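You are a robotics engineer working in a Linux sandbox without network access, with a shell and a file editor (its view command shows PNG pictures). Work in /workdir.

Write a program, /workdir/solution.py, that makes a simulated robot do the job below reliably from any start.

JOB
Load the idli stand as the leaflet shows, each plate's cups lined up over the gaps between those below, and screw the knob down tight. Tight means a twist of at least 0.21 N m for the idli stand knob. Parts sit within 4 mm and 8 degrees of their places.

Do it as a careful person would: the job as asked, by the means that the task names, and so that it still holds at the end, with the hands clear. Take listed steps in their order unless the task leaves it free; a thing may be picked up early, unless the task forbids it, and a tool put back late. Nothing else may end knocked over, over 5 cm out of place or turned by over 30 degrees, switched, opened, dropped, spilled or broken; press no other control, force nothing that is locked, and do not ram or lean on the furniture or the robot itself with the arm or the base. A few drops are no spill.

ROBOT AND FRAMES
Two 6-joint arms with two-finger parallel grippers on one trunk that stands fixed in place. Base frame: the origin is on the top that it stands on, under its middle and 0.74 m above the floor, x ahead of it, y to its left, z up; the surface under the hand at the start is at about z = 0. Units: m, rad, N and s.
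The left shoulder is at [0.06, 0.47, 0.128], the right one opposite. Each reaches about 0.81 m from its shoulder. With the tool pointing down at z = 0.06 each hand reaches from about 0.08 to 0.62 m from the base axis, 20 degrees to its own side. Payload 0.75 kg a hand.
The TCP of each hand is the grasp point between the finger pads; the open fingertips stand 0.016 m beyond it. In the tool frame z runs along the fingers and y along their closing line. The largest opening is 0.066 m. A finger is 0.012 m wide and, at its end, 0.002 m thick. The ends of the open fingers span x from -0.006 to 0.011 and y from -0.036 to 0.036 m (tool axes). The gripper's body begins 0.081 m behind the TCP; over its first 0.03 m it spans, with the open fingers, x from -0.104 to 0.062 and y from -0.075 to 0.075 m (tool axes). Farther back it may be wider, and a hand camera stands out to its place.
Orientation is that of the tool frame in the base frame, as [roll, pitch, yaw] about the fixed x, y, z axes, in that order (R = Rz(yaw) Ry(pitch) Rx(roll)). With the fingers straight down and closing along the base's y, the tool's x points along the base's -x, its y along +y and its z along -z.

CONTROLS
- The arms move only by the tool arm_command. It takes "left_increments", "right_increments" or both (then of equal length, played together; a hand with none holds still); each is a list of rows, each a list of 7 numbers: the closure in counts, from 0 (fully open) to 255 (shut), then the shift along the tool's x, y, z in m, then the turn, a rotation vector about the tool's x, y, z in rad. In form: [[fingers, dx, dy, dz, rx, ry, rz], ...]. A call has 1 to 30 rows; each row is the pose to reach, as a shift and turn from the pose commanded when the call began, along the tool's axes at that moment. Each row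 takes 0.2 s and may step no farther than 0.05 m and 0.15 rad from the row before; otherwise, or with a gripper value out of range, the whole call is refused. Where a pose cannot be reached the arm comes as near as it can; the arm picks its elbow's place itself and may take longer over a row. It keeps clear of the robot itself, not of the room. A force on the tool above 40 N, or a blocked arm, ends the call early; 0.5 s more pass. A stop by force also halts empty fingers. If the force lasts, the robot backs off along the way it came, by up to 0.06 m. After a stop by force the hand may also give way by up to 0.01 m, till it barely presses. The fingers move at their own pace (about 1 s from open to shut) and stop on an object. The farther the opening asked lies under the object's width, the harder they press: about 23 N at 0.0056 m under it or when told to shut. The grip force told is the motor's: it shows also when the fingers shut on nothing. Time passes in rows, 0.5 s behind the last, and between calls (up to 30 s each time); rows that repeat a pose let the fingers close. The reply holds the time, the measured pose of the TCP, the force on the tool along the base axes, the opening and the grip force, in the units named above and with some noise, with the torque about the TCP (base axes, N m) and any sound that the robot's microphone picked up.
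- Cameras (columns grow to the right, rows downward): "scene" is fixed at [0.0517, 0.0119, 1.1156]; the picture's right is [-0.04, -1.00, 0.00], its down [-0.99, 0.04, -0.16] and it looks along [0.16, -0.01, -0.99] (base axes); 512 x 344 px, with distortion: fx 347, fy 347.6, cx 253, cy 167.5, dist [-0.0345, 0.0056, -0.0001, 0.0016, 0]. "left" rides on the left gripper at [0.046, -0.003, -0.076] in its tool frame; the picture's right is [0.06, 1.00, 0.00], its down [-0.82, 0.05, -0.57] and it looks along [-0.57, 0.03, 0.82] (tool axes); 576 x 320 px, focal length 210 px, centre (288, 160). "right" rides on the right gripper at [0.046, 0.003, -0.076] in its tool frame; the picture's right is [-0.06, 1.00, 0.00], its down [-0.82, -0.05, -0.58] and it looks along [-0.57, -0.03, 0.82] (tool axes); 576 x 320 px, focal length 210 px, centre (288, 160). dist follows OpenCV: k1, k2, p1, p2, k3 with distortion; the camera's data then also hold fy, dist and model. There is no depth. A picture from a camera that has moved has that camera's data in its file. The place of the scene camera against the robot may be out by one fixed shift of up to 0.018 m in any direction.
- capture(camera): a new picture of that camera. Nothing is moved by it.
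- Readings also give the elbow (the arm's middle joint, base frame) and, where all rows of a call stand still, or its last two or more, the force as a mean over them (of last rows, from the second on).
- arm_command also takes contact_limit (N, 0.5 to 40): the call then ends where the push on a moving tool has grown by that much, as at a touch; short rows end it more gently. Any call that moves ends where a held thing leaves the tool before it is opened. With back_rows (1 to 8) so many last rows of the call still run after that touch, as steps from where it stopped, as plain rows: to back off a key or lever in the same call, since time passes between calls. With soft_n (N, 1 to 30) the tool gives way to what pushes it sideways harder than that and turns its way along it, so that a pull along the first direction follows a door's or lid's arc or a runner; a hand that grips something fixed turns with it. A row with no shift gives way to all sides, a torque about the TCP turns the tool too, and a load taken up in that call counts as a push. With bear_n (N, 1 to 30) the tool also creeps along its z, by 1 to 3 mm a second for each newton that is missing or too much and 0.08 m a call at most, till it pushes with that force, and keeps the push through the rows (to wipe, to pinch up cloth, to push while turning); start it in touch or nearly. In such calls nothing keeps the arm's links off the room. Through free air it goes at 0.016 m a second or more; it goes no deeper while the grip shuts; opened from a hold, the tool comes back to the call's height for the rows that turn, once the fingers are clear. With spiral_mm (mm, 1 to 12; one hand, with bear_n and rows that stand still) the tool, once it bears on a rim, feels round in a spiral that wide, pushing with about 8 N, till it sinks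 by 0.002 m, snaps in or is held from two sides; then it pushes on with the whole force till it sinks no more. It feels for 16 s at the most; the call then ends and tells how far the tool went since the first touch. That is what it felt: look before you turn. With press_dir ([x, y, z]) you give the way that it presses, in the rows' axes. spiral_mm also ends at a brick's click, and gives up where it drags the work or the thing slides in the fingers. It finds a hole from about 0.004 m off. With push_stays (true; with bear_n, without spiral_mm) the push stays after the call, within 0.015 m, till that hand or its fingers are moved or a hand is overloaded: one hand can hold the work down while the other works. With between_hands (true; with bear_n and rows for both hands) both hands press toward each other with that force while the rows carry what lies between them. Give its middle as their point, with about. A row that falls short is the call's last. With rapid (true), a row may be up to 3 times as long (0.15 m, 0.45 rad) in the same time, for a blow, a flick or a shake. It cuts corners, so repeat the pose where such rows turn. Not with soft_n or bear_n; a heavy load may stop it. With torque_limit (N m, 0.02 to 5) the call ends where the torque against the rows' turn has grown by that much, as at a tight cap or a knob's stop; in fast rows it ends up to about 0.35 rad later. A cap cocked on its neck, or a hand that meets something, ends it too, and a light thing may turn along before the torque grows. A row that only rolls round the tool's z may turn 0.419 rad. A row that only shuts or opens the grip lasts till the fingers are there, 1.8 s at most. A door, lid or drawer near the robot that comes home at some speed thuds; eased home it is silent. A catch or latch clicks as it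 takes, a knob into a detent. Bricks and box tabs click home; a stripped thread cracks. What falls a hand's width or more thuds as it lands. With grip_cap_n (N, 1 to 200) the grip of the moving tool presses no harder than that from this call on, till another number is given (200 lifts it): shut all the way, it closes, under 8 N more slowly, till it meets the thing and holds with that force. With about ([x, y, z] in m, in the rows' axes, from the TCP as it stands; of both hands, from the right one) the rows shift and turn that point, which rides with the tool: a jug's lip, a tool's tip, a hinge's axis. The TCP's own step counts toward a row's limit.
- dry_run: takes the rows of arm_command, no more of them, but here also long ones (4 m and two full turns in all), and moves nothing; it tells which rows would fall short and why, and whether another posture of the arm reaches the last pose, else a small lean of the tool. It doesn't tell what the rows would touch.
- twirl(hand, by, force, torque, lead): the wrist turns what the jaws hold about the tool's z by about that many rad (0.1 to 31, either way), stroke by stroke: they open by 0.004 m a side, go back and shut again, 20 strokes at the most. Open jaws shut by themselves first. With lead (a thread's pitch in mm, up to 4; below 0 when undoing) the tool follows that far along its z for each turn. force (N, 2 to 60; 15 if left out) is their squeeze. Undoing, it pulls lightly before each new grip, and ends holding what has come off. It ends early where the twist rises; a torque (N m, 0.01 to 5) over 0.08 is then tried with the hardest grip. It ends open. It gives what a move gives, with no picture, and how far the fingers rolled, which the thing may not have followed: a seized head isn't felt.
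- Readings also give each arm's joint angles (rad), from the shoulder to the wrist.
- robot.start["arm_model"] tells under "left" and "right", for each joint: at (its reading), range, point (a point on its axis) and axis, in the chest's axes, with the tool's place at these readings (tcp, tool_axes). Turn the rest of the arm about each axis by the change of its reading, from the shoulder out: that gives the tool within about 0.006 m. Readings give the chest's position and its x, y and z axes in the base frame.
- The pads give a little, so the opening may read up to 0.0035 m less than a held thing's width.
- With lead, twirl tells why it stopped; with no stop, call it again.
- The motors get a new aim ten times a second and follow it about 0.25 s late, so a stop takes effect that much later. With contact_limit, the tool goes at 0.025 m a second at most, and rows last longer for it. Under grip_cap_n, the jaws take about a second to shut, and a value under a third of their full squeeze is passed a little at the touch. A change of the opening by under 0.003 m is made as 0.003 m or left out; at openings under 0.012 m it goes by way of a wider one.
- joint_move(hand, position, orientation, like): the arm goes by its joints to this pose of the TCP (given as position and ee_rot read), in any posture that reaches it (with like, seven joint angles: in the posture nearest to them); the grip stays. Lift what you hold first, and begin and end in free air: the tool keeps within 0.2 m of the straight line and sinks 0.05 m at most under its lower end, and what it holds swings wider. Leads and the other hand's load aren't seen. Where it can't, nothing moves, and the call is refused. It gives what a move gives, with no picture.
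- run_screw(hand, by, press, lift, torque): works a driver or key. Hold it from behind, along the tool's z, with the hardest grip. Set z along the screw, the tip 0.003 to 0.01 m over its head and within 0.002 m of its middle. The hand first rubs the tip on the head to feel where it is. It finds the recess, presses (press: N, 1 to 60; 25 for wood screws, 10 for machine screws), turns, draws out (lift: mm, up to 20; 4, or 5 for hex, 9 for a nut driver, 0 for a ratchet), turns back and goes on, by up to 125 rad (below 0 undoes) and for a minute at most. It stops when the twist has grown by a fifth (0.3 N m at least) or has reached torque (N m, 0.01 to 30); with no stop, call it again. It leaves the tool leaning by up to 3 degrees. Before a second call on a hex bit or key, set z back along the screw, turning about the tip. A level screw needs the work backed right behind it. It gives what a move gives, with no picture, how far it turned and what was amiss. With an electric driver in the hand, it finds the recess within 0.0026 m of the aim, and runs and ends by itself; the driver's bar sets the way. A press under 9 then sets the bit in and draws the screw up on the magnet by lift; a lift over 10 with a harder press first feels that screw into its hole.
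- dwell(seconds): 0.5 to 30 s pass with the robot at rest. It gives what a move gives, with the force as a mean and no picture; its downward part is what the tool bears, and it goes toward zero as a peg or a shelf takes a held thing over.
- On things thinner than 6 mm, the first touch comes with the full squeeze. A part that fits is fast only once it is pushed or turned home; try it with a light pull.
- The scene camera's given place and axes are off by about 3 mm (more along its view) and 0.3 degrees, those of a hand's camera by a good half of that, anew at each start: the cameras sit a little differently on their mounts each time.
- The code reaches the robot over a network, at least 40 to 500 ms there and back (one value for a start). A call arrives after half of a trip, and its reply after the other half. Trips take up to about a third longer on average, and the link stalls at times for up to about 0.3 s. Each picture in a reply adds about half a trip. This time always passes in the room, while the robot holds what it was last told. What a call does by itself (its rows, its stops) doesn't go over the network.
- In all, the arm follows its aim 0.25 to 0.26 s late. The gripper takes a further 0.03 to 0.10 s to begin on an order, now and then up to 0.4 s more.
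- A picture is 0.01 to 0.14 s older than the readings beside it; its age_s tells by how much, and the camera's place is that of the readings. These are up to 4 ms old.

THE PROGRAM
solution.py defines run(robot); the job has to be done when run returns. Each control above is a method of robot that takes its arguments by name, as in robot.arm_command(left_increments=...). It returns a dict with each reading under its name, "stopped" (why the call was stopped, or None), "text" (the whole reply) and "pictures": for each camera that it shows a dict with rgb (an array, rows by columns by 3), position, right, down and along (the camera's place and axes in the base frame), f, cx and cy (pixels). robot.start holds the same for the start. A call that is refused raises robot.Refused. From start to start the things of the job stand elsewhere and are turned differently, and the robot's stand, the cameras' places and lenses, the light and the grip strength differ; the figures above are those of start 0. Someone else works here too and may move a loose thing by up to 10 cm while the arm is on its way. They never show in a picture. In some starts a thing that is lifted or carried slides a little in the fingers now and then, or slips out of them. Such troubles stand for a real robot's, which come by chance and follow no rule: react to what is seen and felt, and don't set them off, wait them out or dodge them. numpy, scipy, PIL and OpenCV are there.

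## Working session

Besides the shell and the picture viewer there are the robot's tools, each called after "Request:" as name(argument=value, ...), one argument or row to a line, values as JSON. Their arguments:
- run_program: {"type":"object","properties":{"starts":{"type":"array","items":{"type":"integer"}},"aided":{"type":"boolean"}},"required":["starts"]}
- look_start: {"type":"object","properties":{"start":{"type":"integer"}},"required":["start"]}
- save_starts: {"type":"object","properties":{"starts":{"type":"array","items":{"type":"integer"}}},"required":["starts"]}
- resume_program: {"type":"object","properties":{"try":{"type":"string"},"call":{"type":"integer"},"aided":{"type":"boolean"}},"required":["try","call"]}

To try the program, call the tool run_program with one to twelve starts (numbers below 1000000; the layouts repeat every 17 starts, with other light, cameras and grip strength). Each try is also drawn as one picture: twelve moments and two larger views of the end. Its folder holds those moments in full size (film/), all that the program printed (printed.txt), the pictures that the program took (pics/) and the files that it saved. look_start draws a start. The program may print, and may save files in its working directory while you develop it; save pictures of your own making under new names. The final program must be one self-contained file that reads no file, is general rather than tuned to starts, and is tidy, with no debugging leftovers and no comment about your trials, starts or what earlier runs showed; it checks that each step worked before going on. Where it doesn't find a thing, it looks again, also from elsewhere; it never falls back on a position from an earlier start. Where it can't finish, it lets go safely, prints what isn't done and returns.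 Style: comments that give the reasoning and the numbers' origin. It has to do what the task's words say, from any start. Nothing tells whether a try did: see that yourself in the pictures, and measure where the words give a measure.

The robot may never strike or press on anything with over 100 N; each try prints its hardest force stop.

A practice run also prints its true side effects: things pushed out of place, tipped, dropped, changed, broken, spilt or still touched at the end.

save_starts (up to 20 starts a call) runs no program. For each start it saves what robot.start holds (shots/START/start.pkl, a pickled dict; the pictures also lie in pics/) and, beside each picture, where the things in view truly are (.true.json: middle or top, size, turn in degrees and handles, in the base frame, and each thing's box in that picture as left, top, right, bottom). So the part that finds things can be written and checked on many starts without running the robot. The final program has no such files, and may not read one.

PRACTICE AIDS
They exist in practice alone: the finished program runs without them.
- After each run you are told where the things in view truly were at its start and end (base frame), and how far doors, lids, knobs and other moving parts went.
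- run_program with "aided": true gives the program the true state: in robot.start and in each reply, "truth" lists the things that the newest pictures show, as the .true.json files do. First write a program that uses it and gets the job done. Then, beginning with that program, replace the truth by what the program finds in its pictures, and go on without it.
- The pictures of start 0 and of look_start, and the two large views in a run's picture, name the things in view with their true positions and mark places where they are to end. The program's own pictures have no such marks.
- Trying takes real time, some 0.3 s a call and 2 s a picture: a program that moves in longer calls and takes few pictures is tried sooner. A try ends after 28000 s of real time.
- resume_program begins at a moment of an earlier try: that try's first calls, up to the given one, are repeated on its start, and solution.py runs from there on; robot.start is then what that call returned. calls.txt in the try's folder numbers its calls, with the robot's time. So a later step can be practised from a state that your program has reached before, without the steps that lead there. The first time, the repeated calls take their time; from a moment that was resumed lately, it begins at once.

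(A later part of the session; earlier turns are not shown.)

```bash
cd /workdir && cat src/d_find.py src/e_plan.py src/f_scene.py
```

```text
# ------------------------------------------------------------ finding things
LIKELY = 0.38     # a part scores 0.4 to 0.7 in `likeness`; print and reflections stay under 0.35


class Chart:
    """A picture redrawn as seen from straight above, on a grid that covers what the hands can reach."""

    PITCH = 1.5 * MM
    X, Y = np.meshgrid(np.arange(-0.06, 0.64, PITCH), np.arange(-0.72, 0.72, PITCH))
    # The circles by which a part is found: its height, then each one's radius and whether it is brighter inside.
    RINGS = {"plate": (SHEET, [(CUP_RADIUS, 1)]),
             "stand": (FOOT, [(RADIUS["stand"], 1)]),
             "knob": (20 * MM, [(15.5 * MM, 1)]),
             "collar": (HEIGHT["collar"], [(RADIUS["collar"], 0.65), (BORE + CHAMFER / 2, -0.35)]),
             "spacer": (HEIGHT["spacer"], [(RADIUS["spacer"], 0.6), (BORE + CHAMFER / 2, -0.4)]),
             "lying spacer": (11 * MM, [(RADIUS["spacer"], 1)])}

    def __init__(self, view, camera, height, image):
        ground = np.dstack([self.X, self.Y, np.full_like(self.X, height)]).astype(np.float32)
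        points = carry(inverse(camera).astype(np.float32), ground)
        self.image = sample(image, view.project(points))
        # Lower than about 35 degrees over the table, a spacer's bore no longer shows.
        steep = np.hypot(self.X - camera[0, 3], self.Y - camera[1, 3]) < 1.45 * (camera[2, 3] - height)
        self.valid = (view.sees(points) & steep).astype(np.float32)

    @classmethod
    def place(cls, index):
        return np.array([cls.X.flat[index], cls.Y.flat[index], 0.0])

    @classmethod
    def within(cls, place, radius):
        return np.hypot(cls.X - place[0], cls.Y - place[1]) < radius

    def rings(self, rings):
        """At each cell: how strongly the rings about it are edges of the right sign, and how much of them is seen."""
        slopes = np.dstack([cv2.Sobel(self.image, -1, *order) for order in ((1, 0), (0, 1))]) / 8
        # Once clear of the grain, an edge counts by its direction alone: steel is dim or glaring as the light falls.
        slopes *= (self.valid / (np.linalg.norm(slopes, axis=2) + 0.015))[..., None]
        half = int(max(radius for radius, _ in rings) / self.PITCH) + 4
        offsets = np.dstack(np.meshgrid(*[np.arange(-half, half + 1.0)] * 2))
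        span = np.linalg.norm(offsets, axis=2)
        bands = [np.exp(-0.5 * ((span - radius / self.PITCH) / 0.9) ** 2) for radius, _ in rings]
        kernel = sum(weight * band / band.sum() for band, (_, weight) in zip(bands, rings))
        score = sum(cv2.filter2D(slopes[..., k], -1, -kernel * offsets[..., k] / np.maximum(span, 1)) for k in (0, 1))
        return score, cv2.filter2D(self.valid, -1, abs(kernel))


def likeness(world, views, kind, z):
    """How much each cell looks like the middle of such a part standing at height z (0 to about 0.7), and its yaw."""
    height, rings = Chart.RINGS[kind]
    charts = (Chart(view, world.camera(view), z + height, view.red if kind == "knob" else view.gray) for view in views)
    score, seen = sum(np.array(chart.rings(rings)) for chart in charts)
    if kind != "plate":
        return score / (seen + 0.5), np.zeros_like(score)
    # Four cups in a square. Before the camera is calibrated each may be some millimetres off.
    score, yaws = cv2.dilate(score, np.ones((3, 3), np.uint8)), np.arange(0, 90, 5) * DEG
    totals = []
    for yaw in yaws:
        cups = np.round(unit(yaw + np.arange(4) * QUARTER)[:, 1::-1] * CUP_RING / Chart.PITCH).astype(int)
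        found, shown = (sum(np.roll(layer, cup, (0, 1)) for cup in cups) for layer in (score, seen))
        totals.append(found / np.maximum(shown + 0.5, 3.5))
    return np.max(totals, axis=0), yaws[np.argmax(totals, axis=0)]


def posture(world, views, kind, place):
    """Score, tilt and foot of the pose near `place` that explains the most edge points in these close views."""
    trial, options = Thing(kind, None), []
    trial.doubtful = True
    for trial.tilt in (0.0, *TILTS[kind]):
        for yaw in ALL_ROUND if 0 < trial.tilt < np.pi else [0.0]:
            foot, rest = upright(place, yaw), resting(kind, trial.tilt)
            freedom = adjoint(inverse(rest)) * [4 * MM, 4 * MM, 0.3 * MM, 0.005, 0.005, 5 * DEG]
            scores, moves = np.zeros(len(views)), []
            for k, view in enumerate(views):
                contour = Contour(view, trial, inverse(world.camera(view)) @ foot @ rest)
                if len(contour.rows) >= 8:
                    motion = align([contour], freedom @ freedom.T)[0]
                    steps = contour.steps(*contour.lay(motion)[:2], 1 + contour.rough / 2)
                    # A point without an edge counts against the pose. Red against no red makes higher steps.
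                    height = np.where(contour.rows[:, 9] * (kind == "knob"), 0.3, 0.08)
                    scores[k] = np.sum(np.tanh(steps / height) - 0.5)
                    moves.append(adjoint(rest) @ motion)
            if moves:
                # One upright pose competes with the best of many leaning ones, so it is given a start.
                score = scores.mean() + 1.5 * (not trial.tilt)
                options.append((score, trial.tilt, foot @ twist(np.mean(moves, axis=0))))
    return max(options, key=lambda option: option[0], default=(-np.inf, 0.0, frame(place)))


def leaflet_distance(world, views):
    """Each cell's distance from the leaflet's foot: from what no view shows as bare table and is no part."""
    least = np.full(Chart.X.shape, np.inf)
    for view in views:
        chart = Chart(view, world.camera(view), 0.0, view.gray)
        table = np.percentile(chart.image[chart.valid > 0], 35)     # most of any view is the dark table
        least = np.minimum(least, np.where(chart.valid > 0, cv2.blur(chart.image, (5, 5)) / table, np.inf))
    bright = np.isfinite(least) & (least > 1.35)
    for thing in world.things:
        bright[Chart.within(world.place(thing), RADIUS[thing.kind] + 0.02)] = False
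    bright = cv2.morphologyEx(bright.astype(np.uint8), cv2.MORPH_OPEN, np.ones((9, 9), np.uint8))
    outside, inside = (cv2.distanceTransform(mask, cv2.DIST_L2, 5) for mask in (1 - bright, bright))
    return Chart.PITCH * (outside - inside)


# ----------------------------------------------------------------- planning
ORDER = ("spacer", "plate") * 4 + ("collar", "knob")     # as the leaflet shows
# Height of each part's frame on the loaded stand. The lowest spacer rests on a boss;
# a plate's hub begins 12 mm above the bottom of its cups.
HUB_FROM, BOSS = 12 * MM, 12 * MM
SEATS = np.cumsum([BOSS] + [HEIGHT[below] - HUB_FROM * (above == "plate") for below, above in zip(ORDER, ORDER[1:])])
# Leaning by 32 degrees, the hand's body passes the rod and its camera still clears a plate's rim.
# At 46 degrees it reaches things close beside the plates, and the camera just clears the table.
# Leaning the other way by 38 degrees, its housing does.
LEAN, FAR_LEAN, BACK_LEAN = 32 * DEG, 46 * DEG, -38 * DEG
MIDDLE_LEAN = 3 * DEG     # of a swing that rights a toppled part
GRIP_WIDTH = {"spacer": 19 * MM, "plate": 20 * MM, "collar": 28.4 * MM, "knob": 32 * MM, "stand": 8 * MM}
# The fingers take a plate's hub, the rod above the collar's seat, and the knob well above the collar that it will meet.
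GRIP_FROM = {"plate": SHEET, "stand": SEATS[-1], "knob": 4 * MM}
PLAY = 14 * MM          # by so much the fingers stand wider than the part that they go round
CRUISE = 0.225          # TCP height at which a plate clears the rod even when the arm sags by 2 cm

Way = namedtuple("Way", "merit arm heading lean")     # a way to put a hand round a thing


def grasp(kind, place, heading, lean, tilt=0.0):
    """The tool pose that holds a part resting at `place`, with 2.5 mm of air under the fingers."""
    axes = attitude(heading, lean)
    if tilt:
        # The pads take a toppled part by its middle, so as to clear the table however it is turned.
        middle = carry(resting(kind, tilt), UP * MIDDLE[kind])
        return frame(place + UP * max(middle[2], 9.5 * MM) - axes @ [1.5 * MM, 0, 12 * MM], axes)
    # The fingertip's lowest corner goes on the part's axis; an upright hand's own axis does, so as to turn it.
    tip = np.array([7.5 if lean > 0 else -4.5 if lean < 0 else 0, 0, 16]) * MM
    return frame(place + UP * (GRIP_FROM.get(kind, 0) + 2.5 * MM) - axes @ tip, axes)


def next_tilt(tilt):
    """A hand can lean over by a quarter turn, so a part that is more than that from upright takes two goes."""
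    return QUARTER * (tilt > QUARTER)


def aloft(tool):
    # An upright hand has less reach at that height, and has only the knob to carry or to clear.
    height = CRUISE - 0.015 * (tool[2, 2] < -0.97)
    return shifted(tool, UP * max(height - tool[2, 3], 0))


def drawn_back(tool, distance):
    return shifted(tool, -distance * unit(heading_of(tool)))


def box(*spans):
    ticks = [np.linspace(low, high, int((high - low) / 15) + 2) for low, high in spans]
    return np.stack(np.meshgrid(*ticks), -1).reshape(-1, 3) * MM


# Points throughout the hand in the tool frame, from the stated spans and from pictures of it.
HOUSING = box((-104, -64), (-25, 25), (-140, -96))
PALM = np.array([[0, -25, -80], [0, 25, -80]]) * MM
BODY = np.vstack([box((-35, 25), (-75, 75), (-120, -81)),       # the fingers' rail
                  box((35, 62), (-15, 15), (-95, -70)),         # the camera, with the housing opposite it
                  box((-35, 35), (-35, 35), (-240, -120)),      # motor and wrist
                  HOUSING])
BLADE = np.vstack([box((-4.5 - 0.17 * back, 8 + 0.32 * back), (0, 3 + 0.25 * back), (16 - back, 16 - back))
                   for back in range(0, 81, 8)])
HAND = {kind: np.vstack([BODY] + [(BLADE + [0, (width + PLAY) / 2, 0]) * [1, sign, 1] for sign in (-1, 1)])
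        for kind, width in GRIP_WIDTH.items()}


def ease(chain, tool):
    """1 where the arm takes this pose with room to spare, 0 at a joint's limit or a singular posture."""
    _, slope, elbow, roll, bend, hand = chain.joints(tool)
    # The robot's own guard keeps the palm 0.175 m from the shoulder's axis.
    palm = np.linalg.norm((carry(tool, PALM) - chain.shoulder)[:, :2], axis=1).min()
    return min(1.0, (elbow - 0.2) / 0.6, (2.85 - elbow) / 0.3, (1.35 - slope) / 0.2, (bend - 0.25) / 0.25,
               (2.1 - bend) / 0.15, (2.3 - abs(roll)) / 0.5, (2.9 - abs(hand)) / 0.4, (palm - 0.175) / 0.025)


class Room:
    """What the hands must keep clear of: upright columns, and the leaflet."""

    def __init__(self, world, leaflet, loose, stand=None, level=0):
        """`loose` lie on the table, and the stand bears the first `level` parts."""
        self.leaflet = leaflet
        self.margin = 6 * MM     # for what the hand strays on its way down
        # Columns are x, y, radius and height. First the mast between the arms, which leans back from a round foot.
        columns = [(0, 0, 0.053, 0.075), (0, 0, 0.035, 0.11), (0, 0, 0.022, 0.16), (-0.02, 0, 0.025, 0.26),
                   (-0.06, 0, 0.035, 1.0)]
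        for chain in world.chains.values():
            columns += [(*chain.shoulder[:2], 0.085, 0.09), (*chain.shoulder[:2], 0.07, 0.19)]
        for thing in loose:
            x, y, z = world.place(thing)
            columns += ([(x, y, RADIUS["plate"], z + SHEET), (x, y, HUB_RADIUS, z + HEIGHT["plate"])]
                        if thing.kind == "plate" else [(x, y, RADIUS[thing.kind], z + HEIGHT[thing.kind])])
        if stand:
            x, y, _ = world.place(stand)
            columns += [(x, y, THREAD_RADIUS, HEIGHT["stand"]), (x, y, RADIUS["stand"], FOOT)]
            columns += [(x, y, RADIUS["plate"], SEATS[k] + SHEET) for k in range(level) if ORDER[k] == "plate"]
        self.columns = np.array(columns)

    def gaps(self, points):
        """Each point's level distance from each column, and from the leaflet."""
        cells = (points[None, :, :2] - Chart.place(0)[:2]) / Chart.PITCH
        cells = np.clip(cells, 0, np.array(Chart.X.shape[::-1]) - 1)
        # The leaflet leans back by half its height; a little less is assumed.
        return (np.linalg.norm(points[:, None, :2] - self.columns[:, :2], axis=2) - self.columns[:, 2],
                sample(self.leaflet, cells)[0] + 0.4 * points[:, 2])

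    def free_radius(self, places):
        columns, leaflet = self.gaps(places)
        return np.minimum(columns.min(axis=1), leaflet)

    def clearance(self, points):
        columns, leaflet = self.gaps(points)
        return min(np.maximum(columns, points[:, 2:] - self.columns[:, 3]).min(), leaflet.min())

    def merit(self, chain, tool, kind):
        """Above 0 if the hand can come straight down to this pose with its fingers round such a part; 1 at best."""
        merit = min(ease(chain, tool), ease(chain, aloft(tool)))
        if merit > 0:
            # More than 20 mm to spare is no gain.
            merit = min(merit, (self.clearance(carry(tool, HAND[kind])) - self.margin) / (20 * MM))
        # Among equals, the posture with the wrist least turned.
        return merit - 0.02 * abs(chain.joints(tool)[5] * merit)

    def best_hold(self, chain, kind, grip, poses):
        """The merit of the best of these poses for a part that has the pose `grip` in the tool frame, and that pose."""
        return max(((self.merit(chain, pose @ inverse(grip), kind), pose) for pose in poses),
                   key=lambda option: option[0], default=(-1.0, None))


# ------------------------------------------------------------- what is where
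class Scene:
    """Finds the things with the hand cameras and keeps track of them."""

    # Where a hand looks from: x, y toward its own side, z, heading toward its own side, lean (m, degrees).
    # The second round is for what the first has not shown.
    ROUNDS = ([(0.20, 0.42, 0.30, -20, 0), (0.31, 0.42, 0.28, 0, -15), (0.30, 0.20, 0.28, -20, -14),
               (0.20, 0.20, 0.30, -50, 0), (0.15, 0.20, 0.28, -90, -15), (0.25, 0.25, 0.26, -45, 15)],
              [(0.28, 0.52, 0.25, 20, -20), (0.36, 0.30, 0.25, -10, -20), (0.38, 0.14, 0.25, -70, -5),
               (0.24, 0.14, 0.25, -135, -10), (0.12, 0.14, 0.25, -40, -10), (0.14, 0.28, 0.25, -140, -20),
               (0.28, 0.30, 0.25, -170, -10)])
    REST = (0.22, 0.37, 0.27, -75, 5)     # out of the other hand's way, with the stand in view

    def __init__(self, robot):
        self.world = World({side: Chain(robot.start, side) for side in ("left", "right")})
        self.arms = [Arm(robot, side, self.world) for side in self.world.chains]
        self.parked = []
        self.stand = None
        self.stack = []          # the parts on the rod, from below
        self.leaflet = None      # distance from the leaflet, on the chart's grid
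        self.surveyed = False
        self.astray = set()      # kinds of which a part has left the table and may have fallen since

    def loose(self, kind=None):
        """The parts on the table: upright ones first, and of those the nearest to the stand."""
        taken = [self.stand] + self.stack + [arm.held for arm in self.arms]
        things = [thing for thing in self.world.things if thing not in taken and kind in (None, thing.kind)]
        return sorted(things, key=lambda thing: thing.tilt + self.world.apart(thing, self.rod) if self.stand else 0)

    def plates(self):
        return [thing for thing in self.stack if thing.kind == "plate"]

    @property
    def rod(self):
        return self.world.place(self.stand) * [1, 1, 0]

    @property
    def marker(self):
        """What shows best where the stand is: its top plate, or else its own disc."""
        return ([self.stand] + self.plates())[-1]

    def showing(self):
        """The stand and what no plate covers on it."""
        if not self.stand or any(arm.held is self.stand for arm in self.arms):
            return []
        return [self.stand] + self.stack[self.stack.index(self.marker) if self.plates() else 0:]

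    def room(self, level=None, without=()):
        loose = [thing for thing in self.loose() if thing not in without]
        return Room(self.world, self.leaflet, loose, None if level is None else self.stand, level)

    def view(self, arm):
        view = arm.look()
        from_world = inverse(self.world.camera(view))
        view.blinds += [(from_world @ self.world.pose(thing) @ frame(UP * SHEET), RADIUS[thing.kind] + 3 * MM)
                        for thing in self.stack if thing.kind in ("plate", "knob")]
        return view

    def look(self, arm):
        """Takes a picture and learns from it. Returns it and the things that it confirms."""
        view = self.view(arm)
        known = [thing for thing in self.loose() if not thing.doubtful]
        seen, missed = self.world.observe(view, known + self.showing())
        for thing in seen + missed:
            thing.misses = 0 if thing in seen else thing.misses + 1
        return view, seen

    def shows(self, arm, thing):
        # A second picture, in case the grain spoilt the first.
        return any(thing in self.look(arm)[1] for _ in range(2))

    def confirm(self, arm, thing):
        if not self.shows(arm, thing):
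            raise Mishap(f"the {thing.kind} is not where it was seen")

    def watch_stand(self, arm):
        """Has the resting hand make sure that the stand has stayed, before `arm` comes down without seeing it."""
        other, = (other for other in self.arms if other is not arm)
        view = self.view(other)
        hand = inverse(self.world.camera(view)) @ arm.tool @ frame(-UP * 0.07)
        view.blinds.append((frame(hand[:3, 3]), 0.11))
        trial = copy.copy(self.world)     # from that far off it can tell a move, but not refine the place
        trial.cov = trial.cov.copy()
        trial.loosen([self.marker], [4 * MM, 4 * MM, 0, 0.05])
        _, missed = trial.observe(view, [self.marker])
        if missed or trial.apart(self.marker, self.world.place(self.marker)) > 6 * MM:
            raise Mishap("the stand is not where it was seen")

    def go_to_outlook(self, arm, outlook):
        x, y, z, heading, lean = outlook
        sign = np.sign(arm.chain.shoulder[1])
        arm.opening = Arm.FULL_OPENING
        arm.move(frame([x, sign * y, z], attitude(sign * heading * DEG, lean * DEG)), polar=True)

    def hand_over(self, arm=None):
        """Gives the table to this arm: any other goes to its rest."""
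        for other in self.arms:
            if other is not arm and other not in self.parked:
                other.rise()
                self.go_to_outlook(other, self.REST)
        self.parked = [other for other in self.arms if other is not arm]

    def lacking(self):
        return [kind for kind in RADIUS if len(self.world.all(kind)) < max(ORDER.count(kind), 1)]

    def survey(self):
        """Forgets the loose parts and finds them afresh."""
        world, views, sightings = self.world, [], 0
        world.things = [thing for thing in world.things if thing not in self.loose()]
        self.hand_over()
        for outlooks in self.ROUNDS:
            for arm in self.arms:
                self.hand_over(arm)
                for outlook in outlooks:
                    self.go_to_outlook(arm, outlook)
                    view, seen = self.look(arm)
                    views.append(view)
                    sightings += self.marker in seen
                    # Plates are found at once: they calibrate the arm for the pictures to come.
                    self.find("plate", views[-1:])
            if self.stand and (sightings < 3 or self.marker.misses > 1):
                self.find_stand_again(views)
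            for kind in ("plate", "stand", "knob", "collar", "spacer"):
                self.find(kind, views)
            if not self.lacking():
                break
        self.find("spacer", views, lying=True)
        if not self.stand:
            raise Mishap("the stand was not found")
        if self.leaflet is None:
            self.leaflet = leaflet_distance(world, views)
        self.surveyed = True

    def find(self, kind, views, lying=False):
        world = self.world
        if kind not in self.lacking():
            return
        score, yaw = likeness(world, views, "lying " * lying + kind, 0.0)
        for thing in world.things:
            score[Chart.within(world.place(thing), 0.8 * (RADIUS[thing.kind] + RADIUS[kind]))] = 0
        while kind in self.lacking() and score.max() > LIKELY:
            cell = score.argmax()
            spread = [0.02, 0.02, 0.1 * MM, 0.08] if kind == "plate" else [3 * MM, 3 * MM, 0.1 * MM, 0.0]
            thing = world.add(kind, [*Chart.place(cell), yaw.flat[cell]], spread)
            # From up here a toppled knob looks like an upright one, and a lying spacer like a faint upright one.
            thing.doubtful = lying or kind in self.astray and (kind == "knob" or kind == "spacer" and score.max() < 0.5)
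            score[Chart.within(Chart.place(cell), 1.6 * RADIUS[kind])] = 0
            if not thing.doubtful and not sum(len(world.observe(view, [thing])[0]) for view in views):
                world.things.remove(thing)
            elif kind == "stand":
                self.stand = thing

    def find_stand_again(self, views):
        world, marker = self.world, self.marker
        score, yaw = likeness(world, views, marker.kind, world.place(marker)[2])
        score[~Chart.within(self.rod, 0.13)] = 0     # nobody moves it by more than 10 cm
        cell = score.argmax()
        if score.max() < LIKELY:
            raise Mishap("the stand was not found again")
        self.stand_moved(Chart.place(cell) - self.rod, yaw.flat[cell] - world.yaw(marker))
        for view in views:
            view.blinds = []
            world.observe(view, [marker])

    def stand_moved(self, shift, turned=0.0):
        for thing in [self.stand] + self.stack:
            self.world.mean[thing.index:thing.index + 4] += [*shift[:2], 0, turned]
        self.world.loosen([self.stand] + self.stack, [3 * MM, 3 * MM, 0, 0.05])
```

```bash
cd /workdir && sed -n 1,330p src/g_job.py
```

```text
# ------------------------------------------------------------------ the job
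class Job(Scene):
    FAIR, NARROW = 0.5, 0.3     # grades of merit
    # Farther than this from the shoulder, an upright hand over the rod has the arm nearly straight.
    KNOB_REACH = 0.505
    # Offsets tried if a bore misses the rod. The chamfers take up 2.3 mm, so these leave no gap. Their x is toward
    # the shoulder, which comes first: a soft arm that bears on the rod's tip gives way outward.
    SEARCH = np.vstack([np.zeros(3), 2.5 * MM * unit(np.array([0, 60, -60, 180, 120, -120]) * DEG),
                        5 * MM * unit(np.arange(10) * 36 * DEG)])
    ROLL = 2.4     # the knob is turned between this and its negative; the wrist's stops are at 3.05
    # The stand alone slips round at under 0.2 N m. This push adds half as much again, and the pads still hold it.
    PRESS = 7.0
    # 0.21 N m is asked for. The fingers and the stand give way at about 0.33.
    TWIST, LEAST_TWIST, WRIST_FRICTION = 0.26, 0.24, 0.035
    HOVER = 0.045     # so high, the fingers clear all that lies on the table
    BERTH = 0.07      # so far from the plates' rims, a part leaves room for half the hand's width
    PATIENCE = 20     # steps for one part, of which a mishap takes two

    def __init__(self, robot):
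        super().__init__(robot)
        self.checked = 0         # so many parts have been seen on their seats
        self.tight = False
        self.bearing = False     # whether the knob has been felt to bear on the collar
        self.barred = []         # tool poses at which taking or leaving a thing has failed

    # ---- choosing
    def gap_yaw(self, level):
        """The yaw that puts a plate's cups over the gaps below. The lowest plate is set square to the robot."""
        return self.world.yaw(self.stack[level - 2]) + QUARTER / 2 if level > 1 else 0.0

    def best_seat(self, arm, level, grip):
        """Merit and pose of the best way to hold a part on its seat, given its pose in the tool frame."""
        kind = ORDER[level]
        yaws = self.gap_yaw(level) + np.arange(4) * QUARTER if kind == "plate" else ALL_ROUND
        poses = [upright(self.rod + UP * SEATS[level], yaw) for yaw in yaws]
        return self.room().best_hold(arm.chain, kind, grip, poses)

    def best_way(self, thing, foot, room, leans=(LEAN,), headings=None, arms=None, level=None):
        """The best way to take a thing that rests on `foot`; with `level`, such that it can go on to that seat."""
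        ways = []
        for arm, lean in product(arms or self.arms, leans):
            onward = 1.0 if level is None else None
            for heading in yaw_of(foot) + np.arange(48) * 7.5 * DEG if headings is None else headings:
                tool = grasp(thing.kind, foot[:3, 3], heading, lean, thing.tilt)
                merit = room.merit(arm.chain, tool, thing.kind) - any(alike(tool, other) for other in self.barred)
                if merit > 0:
                    if onward is None or thing.kind == "plate" and level is not None:
                        onward = self.best_seat(arm, level, inverse(tool) @ foot)[0]
                    merit = 0.9 * min(merit, onward) + 0.1 * min(max(merit, onward), 2 * min(merit, onward))
                    # A plate's hub is narrowest 22.5 degrees from the cups. Held otherwise, it may turn in the fingers.
                    if thing.kind == "plate" and abs(wrap(heading - yaw_of(foot) - 22.5 * DEG, 45 * DEG)) > DEG:
                        merit *= 0.6
                ways.append(Way(merit, arm, heading, lean))
        return max(ways, key=lambda way: way.merit)

    def way_to_right(self, thing, foot, room):
        """The best way to take a toppled part such that leaning the hand over will right it, and the yaw to give it."""
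        swing, options = thing.tilt - next_tilt(thing.tilt), []
        # Any yaw will do for a knob that is upside down, and either end of a spacer.
        for yaw in yaw_of(foot) + ALL_ROUND[::1 if thing.tilt == np.pi else 12 if thing.kind == "spacer" else 24]:
            for heading, lean in ((yaw, MIDDLE_LEAN - swing / 2), (yaw + np.pi, MIDDLE_LEAN + swing / 2)):
                options.append((self.best_way(thing, foot, room, [lean], [heading]), yaw))
        return max(options, key=lambda option: option[0].merit)

    def turns(self):
        """The loose parts with their levels, in order. Those nearest to the stand go first, while there is room."""
        waiting = {kind: self.loose(kind) for kind in ORDER}
        return [(waiting[kind].pop(0), level) for level, kind in enumerate(ORDER)
                if level >= len(self.stack) and waiting[kind]]

    def way_to_seat(self, thing, level, foot=None):
        """The best way to take an upright part when its turn has come."""
        gone = [other for other, its_level in self.turns() if its_level < level or other.index == thing.index]
        room = self.room(level, gone)
        foot = self.world.foot(thing) if foot is None else foot
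        return self.best_way(thing, foot, room, [LEAN * (thing.kind != "knob")], level=level)

    def free_spot(self, thing, level, arm, grip, tilt, least=0.1):
        """The nearest foot on which a hand with this grip can leave the thing so tilted, and take it on from there.

        If there is none of fair merit, one above `least` will do.
        """
        room, left, rest = self.room(len(self.stack), [thing]), copy.copy(thing), resting(thing.kind, tilt)
        left.tilt = tilt
        spots = np.array([[x, y, 0] for x in np.arange(0.09, 0.43, 0.03) for y in np.arange(-0.36, 0.37, 0.03)])
        spots = spots[(room.free_radius(spots) > RADIUS[thing.kind] + 0.025)
                      & (np.linalg.norm(spots - self.rod, axis=1) > 0.19)]
        cost = np.linalg.norm(spots - self.world.place(thing), axis=1)
        if not self.surveyed:     # after a mishap the stand may be up to 10 cm from where it was
            cost += 3 * np.maximum(0.29 - np.linalg.norm(spots - self.rod, axis=1), 0)
        for tool in self.barred:
            cost += np.linalg.norm((spots - tool[:3, 3])[:, :2], axis=1) < 0.06
        best = None
        for spot in spots[np.argsort(cost)]:
            feet = [upright(spot, yaw) for yaw in ALL_ROUND]
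            feet = [foot for foot in feet if not tilt or self.way_to_right(left, foot, room)[0].merit > self.FAIR]
            merit, foot = room.best_hold(arm.chain, thing.kind, grip @ inverse(rest), feet)
            if merit > least and not tilt:
                merit = min(merit, self.way_to_seat(left, level, foot).merit)
            if merit > self.FAIR:
                return foot
            if merit > least:
                best, least = foot, merit
        return best

    def knob_reach(self, places):
        return np.min([np.linalg.norm((places - arm.chain.shoulder)[..., :2], axis=-1) for arm in self.arms], axis=0)

    def spot_for_stand(self):
        """Where the stand had best be to reach the knob and all parts: within 36 mm of its place, if that will do."""
        shifts = np.arange(0, 0.14, 4 * MM)[:, None, None] * unit(np.arange(36) * 10 * DEG)
        spots = self.rod + shifts.reshape(-1, 3)
        moved, reach = np.linalg.norm(spots - self.rod, axis=1), self.knob_reach(spots) - self.KNOB_REACH
        cost = np.maximum(reach, 0) + 10 * np.maximum(reach - 0.018, 0) + 0.1 * moved + 2 * np.maximum(moved - 0.036, 0)
        blocked = self.room().free_radius(spots) < RADIUS["plate" if self.plates() else "stand"] + 8 * MM
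        for thing in self.loose():
            # A plate on the stand must not reach far over one on the table, and the hand needs room at a small part.
            apart = np.linalg.norm(spots - self.world.place(thing), axis=1)
            blocked |= apart < 0.16 * (thing.kind == "plate")
            cost += 0.4 * np.maximum(0.11 - apart, 0)
            cost += 5 * thing.hemmed * np.maximum(self.BERTH + RADIUS["plate"] + RADIUS[thing.kind] - apart, 0)
        return spots[np.argmin(cost + (blocked & (moved > 0)))]

    # ---- handling
    def hover(self, thing, way):
        """Brings the open hand over the pose in which it would hold the thing."""
        tool = grasp(thing.kind, self.world.place(thing) + UP * self.HOVER, way.heading, way.lean, thing.tilt)
        self.hand_over(way.arm)
        way.arm.opening = Arm.FULL_OPENING
        way.arm.move(aloft(tool), polar=True)
        self.watch_stand(way.arm)
        way.arm.move(tool)

    def close_on(self, thing, way):
        world, arm, kind = self.world, way.arm, thing.kind

        def above(rise):
            return grasp(kind, world.place(thing) + UP * rise, way.heading, way.lean, thing.tilt)

        shown = self.marker if thing is self.stand else thing
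        self.barred.append(above(0))     # unless it succeeds
        self.hover(thing, way)
        self.confirm(arm, shown)
        arm.opening = GRIP_WIDTH[kind] + PLAY
        arm.settle(above(0.022), 2 * MM, 3 * MM)
        arm.step(above(0.012))
        self.confirm(arm, shown)
        arm.step(above(0.006))
        arm.step(above(0.0025))
        if max(arm.settle(above(0), 1.2 * MM, 1.5 * MM, 6)) > 2.2 * MM:
            raise Mishap(f"the fingers did not get round the {kind}")
        arm.fingers(0.0)
        if not arm.fits(thing):
            raise Mishap(f"the fingers did not close on the {kind}")
        self.barred.pop()

    def take(self, thing, way):
        self.close_on(thing, way)
        self.astray.add(thing.kind)
        if thing.tilt:     # the pads have squared it up
            self.world.turn_to(thing, way.heading + QUARTER * round((self.world.yaw(thing) - way.heading) / QUARTER))
        way.arm.held, way.arm.grip = thing, inverse(way.arm.camera) @ self.world.pose(thing)

    def lift(self, arm):
        tool = shifted(arm.tool, UP * 0.012)
        arm.step(tool)
        # It must rise clear of the plates on the stand.
        away = (arm.part[:3, 3] - self.rod) * [1, 1, 0]
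        need = (RADIUS["plate"] + RADIUS[arm.held.kind] + 0.025) * bool(self.plates())
        tool = shifted(tool, away * max(need / np.linalg.norm(away) - 1, 0) + UP * 0.02)
        arm.move(tool)
        self.check_grip(arm)
        arm.rise()

    def check_grip(self, arm):
        """Makes sure that the part is still held, and finds how it lies in the fingers now."""
        if not arm.fits(arm.held):
            raise Mishap(f"the {arm.held.kind} is no longer in the fingers")
        if arm.held.tilt:
            return     # the fingers hide too much of its silhouette
        view, _ = self.look(arm)
        support, grip = refit(view, arm.held, arm.grip, inverse(arm.camera) @ arm.tool)
        if support > 0.35:     # a held part shows 0.5 to 0.9 of its outline
            arm.grip = grip
        elif self.surveyed:     # after a mishap it has to be put down, however it lies
            raise Mishap(f"the {arm.held.kind} does not lie as it should in the fingers")

    def let_go(self, arm):
        """Opens the fingers and raises them just over the thing."""
        kind, arm.held = arm.held.kind, None
        arm.fingers(GRIP_WIDTH[kind] + PLAY)
        arm.move(shifted(arm.tool, UP * 0.025))
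        arm.fingers(Arm.FULL_OPENING)

    def lower(self, arm, pose):
        """Brings the held thing down to this pose on the table, however it lies in the fingers."""
        def at(height):
            return arm.holding(shifted(pose, UP * height))

        if arm.held is not self.stand:
            arm.move(aloft(at(0)), polar=True)
            if self.surveyed:
                self.watch_stand(arm)
            arm.move(at(0.03))
            self.check_grip(arm)
            arm.step(at(0.015))
        for height in (8 * MM, 3 * MM):
            arm.step(at(height))
        for _ in range(3):
            # On the way down friction reads as up to 10 N. Well over that, it is the table.
            if arm.push > 15 or arm.settle(at(0), tries=1)[1] < 1.2 * MM:
                break

    def set_down(self, arm, foot):
        thing, rest = arm.held, resting(arm.held.kind, arm.held.tilt)
        self.barred.append(arm.holding(foot @ rest))     # unless it succeeds
        self.lower(arm, foot @ rest)
        self.barred.pop()
        foot = arm.part @ inverse(rest)
        self.world.put(thing, [*foot[:2, 3], 0, yaw_of(foot)], [2 * MM, 2 * MM, 0.1 * MM, 0.05])
        self.let_go(arm)
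        if self.surveyed and not thing.tilt:
            self.confirm(arm, thing)
            self.astray.discard(thing.kind)
        arm.rise()

    def relocate(self, thing, level, way, tilt, least=0.1):
        """Takes a part that way and leaves it so tilted on a free spot. Tells whether there was one."""
        tool = grasp(thing.kind, self.world.place(thing), way.heading, way.lean, thing.tilt)
        foot = self.free_spot(thing, level, way.arm, inverse(tool) @ self.world.pose(thing), tilt, least)
        if foot is not None:
            self.take(thing, way)
            self.lift(way.arm)
            toppled, thing.tilt = bool(thing.tilt), tilt
            self.set_down(way.arm, foot)
            thing.doubtful = toppled     # it may have rolled, or fallen over again
        return foot is not None

    def move_aside(self, thing, level, least, margin=6 * MM):
        """Takes a part as it lies to where the hand will get at it, by a way with more merit than `least`, if any."""
        room, foot = self.room(len(self.stack), [thing]), self.world.foot(thing)
        room.margin = margin
        # The pads go on either side of a toppled part, or on its two ends if it lies level.
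        headings = yaw_of(foot) + ALL_ROUND[::6 if thing.tilt == QUARTER else 12] if 0 < thing.tilt < np.pi else None
        leans = [LEAN] if thing.kind == "plate" else [LEAN, 0.0, FAR_LEAN, BACK_LEAN]
        ways = [self.best_way(thing, foot, room, [lean], headings, [arm]) for arm, lean in product(self.arms, leans)]
        ways.sort(key=lambda way: -way.merit * (1.0 if way.lean == LEAN else 0.6))
        return any(way.merit > least and self.relocate(thing, level, way, thing.tilt, least) for way in ways)

    def stand_up(self, thing, level):
        """Rights a toppled part, or else brings it to where that can be done. Tells whether there was a way."""
        way, yaw = self.way_to_right(thing, self.world.foot(thing), self.room(len(self.stack), [thing]))
        self.world.turn_to(thing, yaw)
        righted = way.merit > 0 and self.relocate(thing, level, way, next_tilt(thing.tilt))
        return righted or self.move_aside(thing, level, 0)

    def note_hemmed(self, thing):
        """Asks for the stand to be drawn away from a part, if it is near. Tells whether that is yet to be tried."""
        if thing.hemmed or self.world.apart(thing, self.rod) > self.BERTH + RADIUS["plate"] + RADIUS[thing.kind]:
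            return False
        thing.hemmed = True
        return True

    def make_room(self, thing, level):
        """For a part that no hand gets at: moves a neighbour or the stand away, or else comes closer than usual."""
        for other, its_level in self.turns():
            gap = self.world.apart(other, self.world.place(thing)) - RADIUS[other.kind] - RADIUS[thing.kind]
            if other is not thing and gap < 0.022 and self.move_aside(other, its_level, 0):
                return
        if not self.note_hemmed(thing) and not self.move_aside(thing, level, 0, margin=0.0):
            raise Mishap(f"the {thing.kind} cannot be reached")

    def examine(self, thing):
        """Looks from close by, and from two sides, how a part lies that may have toppled."""
        world, views, headings, thing.tilt = self.world, [], None, 0.0
        for _ in range(2):
            raised = shifted(world.foot(thing), UP * self.HOVER)
            way = self.best_way(thing, raised, self.room(len(self.stack)), [LEAN], headings)
            if way.merit > 0:
                self.hover(thing, way)
                views.append(self.look(way.arm)[0])
                way.arm.rise()
            headings = way.heading + np.array([-120, -105, -90, -75, 75, 90, 105, 120]) * DEG
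        if not views and self.note_hemmed(thing):
            return
        score, thing.tilt, foot = posture(world, views, thing.kind, world.place(thing))
        world.put(thing, [*foot[:2, 3], 0, yaw_of(foot)], [2 * MM, 2 * MM, 0.1 * MM, 0.07 * (0 < thing.tilt < np.pi)])
        thing.doubtful = False
        if score < -3:     # a half hidden spacer scores 2 or more, the bare table under -10
            world.things.remove(thing)

    def shift_stand(self, spot):
        way = self.best_way(self.stand, frame(self.rod), self.room())
        arm = way.arm
        self.take(self.stand, way)
        arm.step(shifted(arm.tool, UP * 8 * MM))
        self.lower(arm, upright(spot, yaw_of(arm.part)))
        self.stand_moved(arm.part[:3, 3] - self.rod)
        self.let_go(arm)
        self.inspect(arm, self.marker)

    def inspect(self, arm, thing):
        """From a hand that is over the stand: looks, backs off and looks again. The thing must show."""
        seen = self.look(arm)[1]
        arm.rise()
        arm.move(drawn_back(arm.tool, 0.08))
        if thing not in seen + self.look(arm)[1]:
            raise Mishap(f"the {thing.kind} is not seen on the stand")

    def sink(self, arm, poses, slack=1.5 * MM):
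        """Goes down through the poses, unless it stalls more than `slack` over one. Tells whether it got there."""
        for pose in poses:
            left = [np.inf] * 3
            while left[-1] > slack:
                if left[-1] > left[-3] - 0.5 * MM:     # two steps have gained nothing
                    return False
                arm.step(pose)
                left.append((arm.tool - pose)[2, 3])
        return True

    def on_rod(self, arm):
        """A function that gives the tool pose for the held part at a height on the rod, turned as it is to end."""
        merit, seat = self.best_seat(arm, len(self.stack), inverse(arm.tool) @ arm.part)
        if merit <= 0:
            raise Mishap(f"the {arm.held.kind} has slid too far in the fingers")
        return lambda height: arm.holding(frame(self.rod + UP * height, seat[:3, :3]))

    def thread(self, arm):
```

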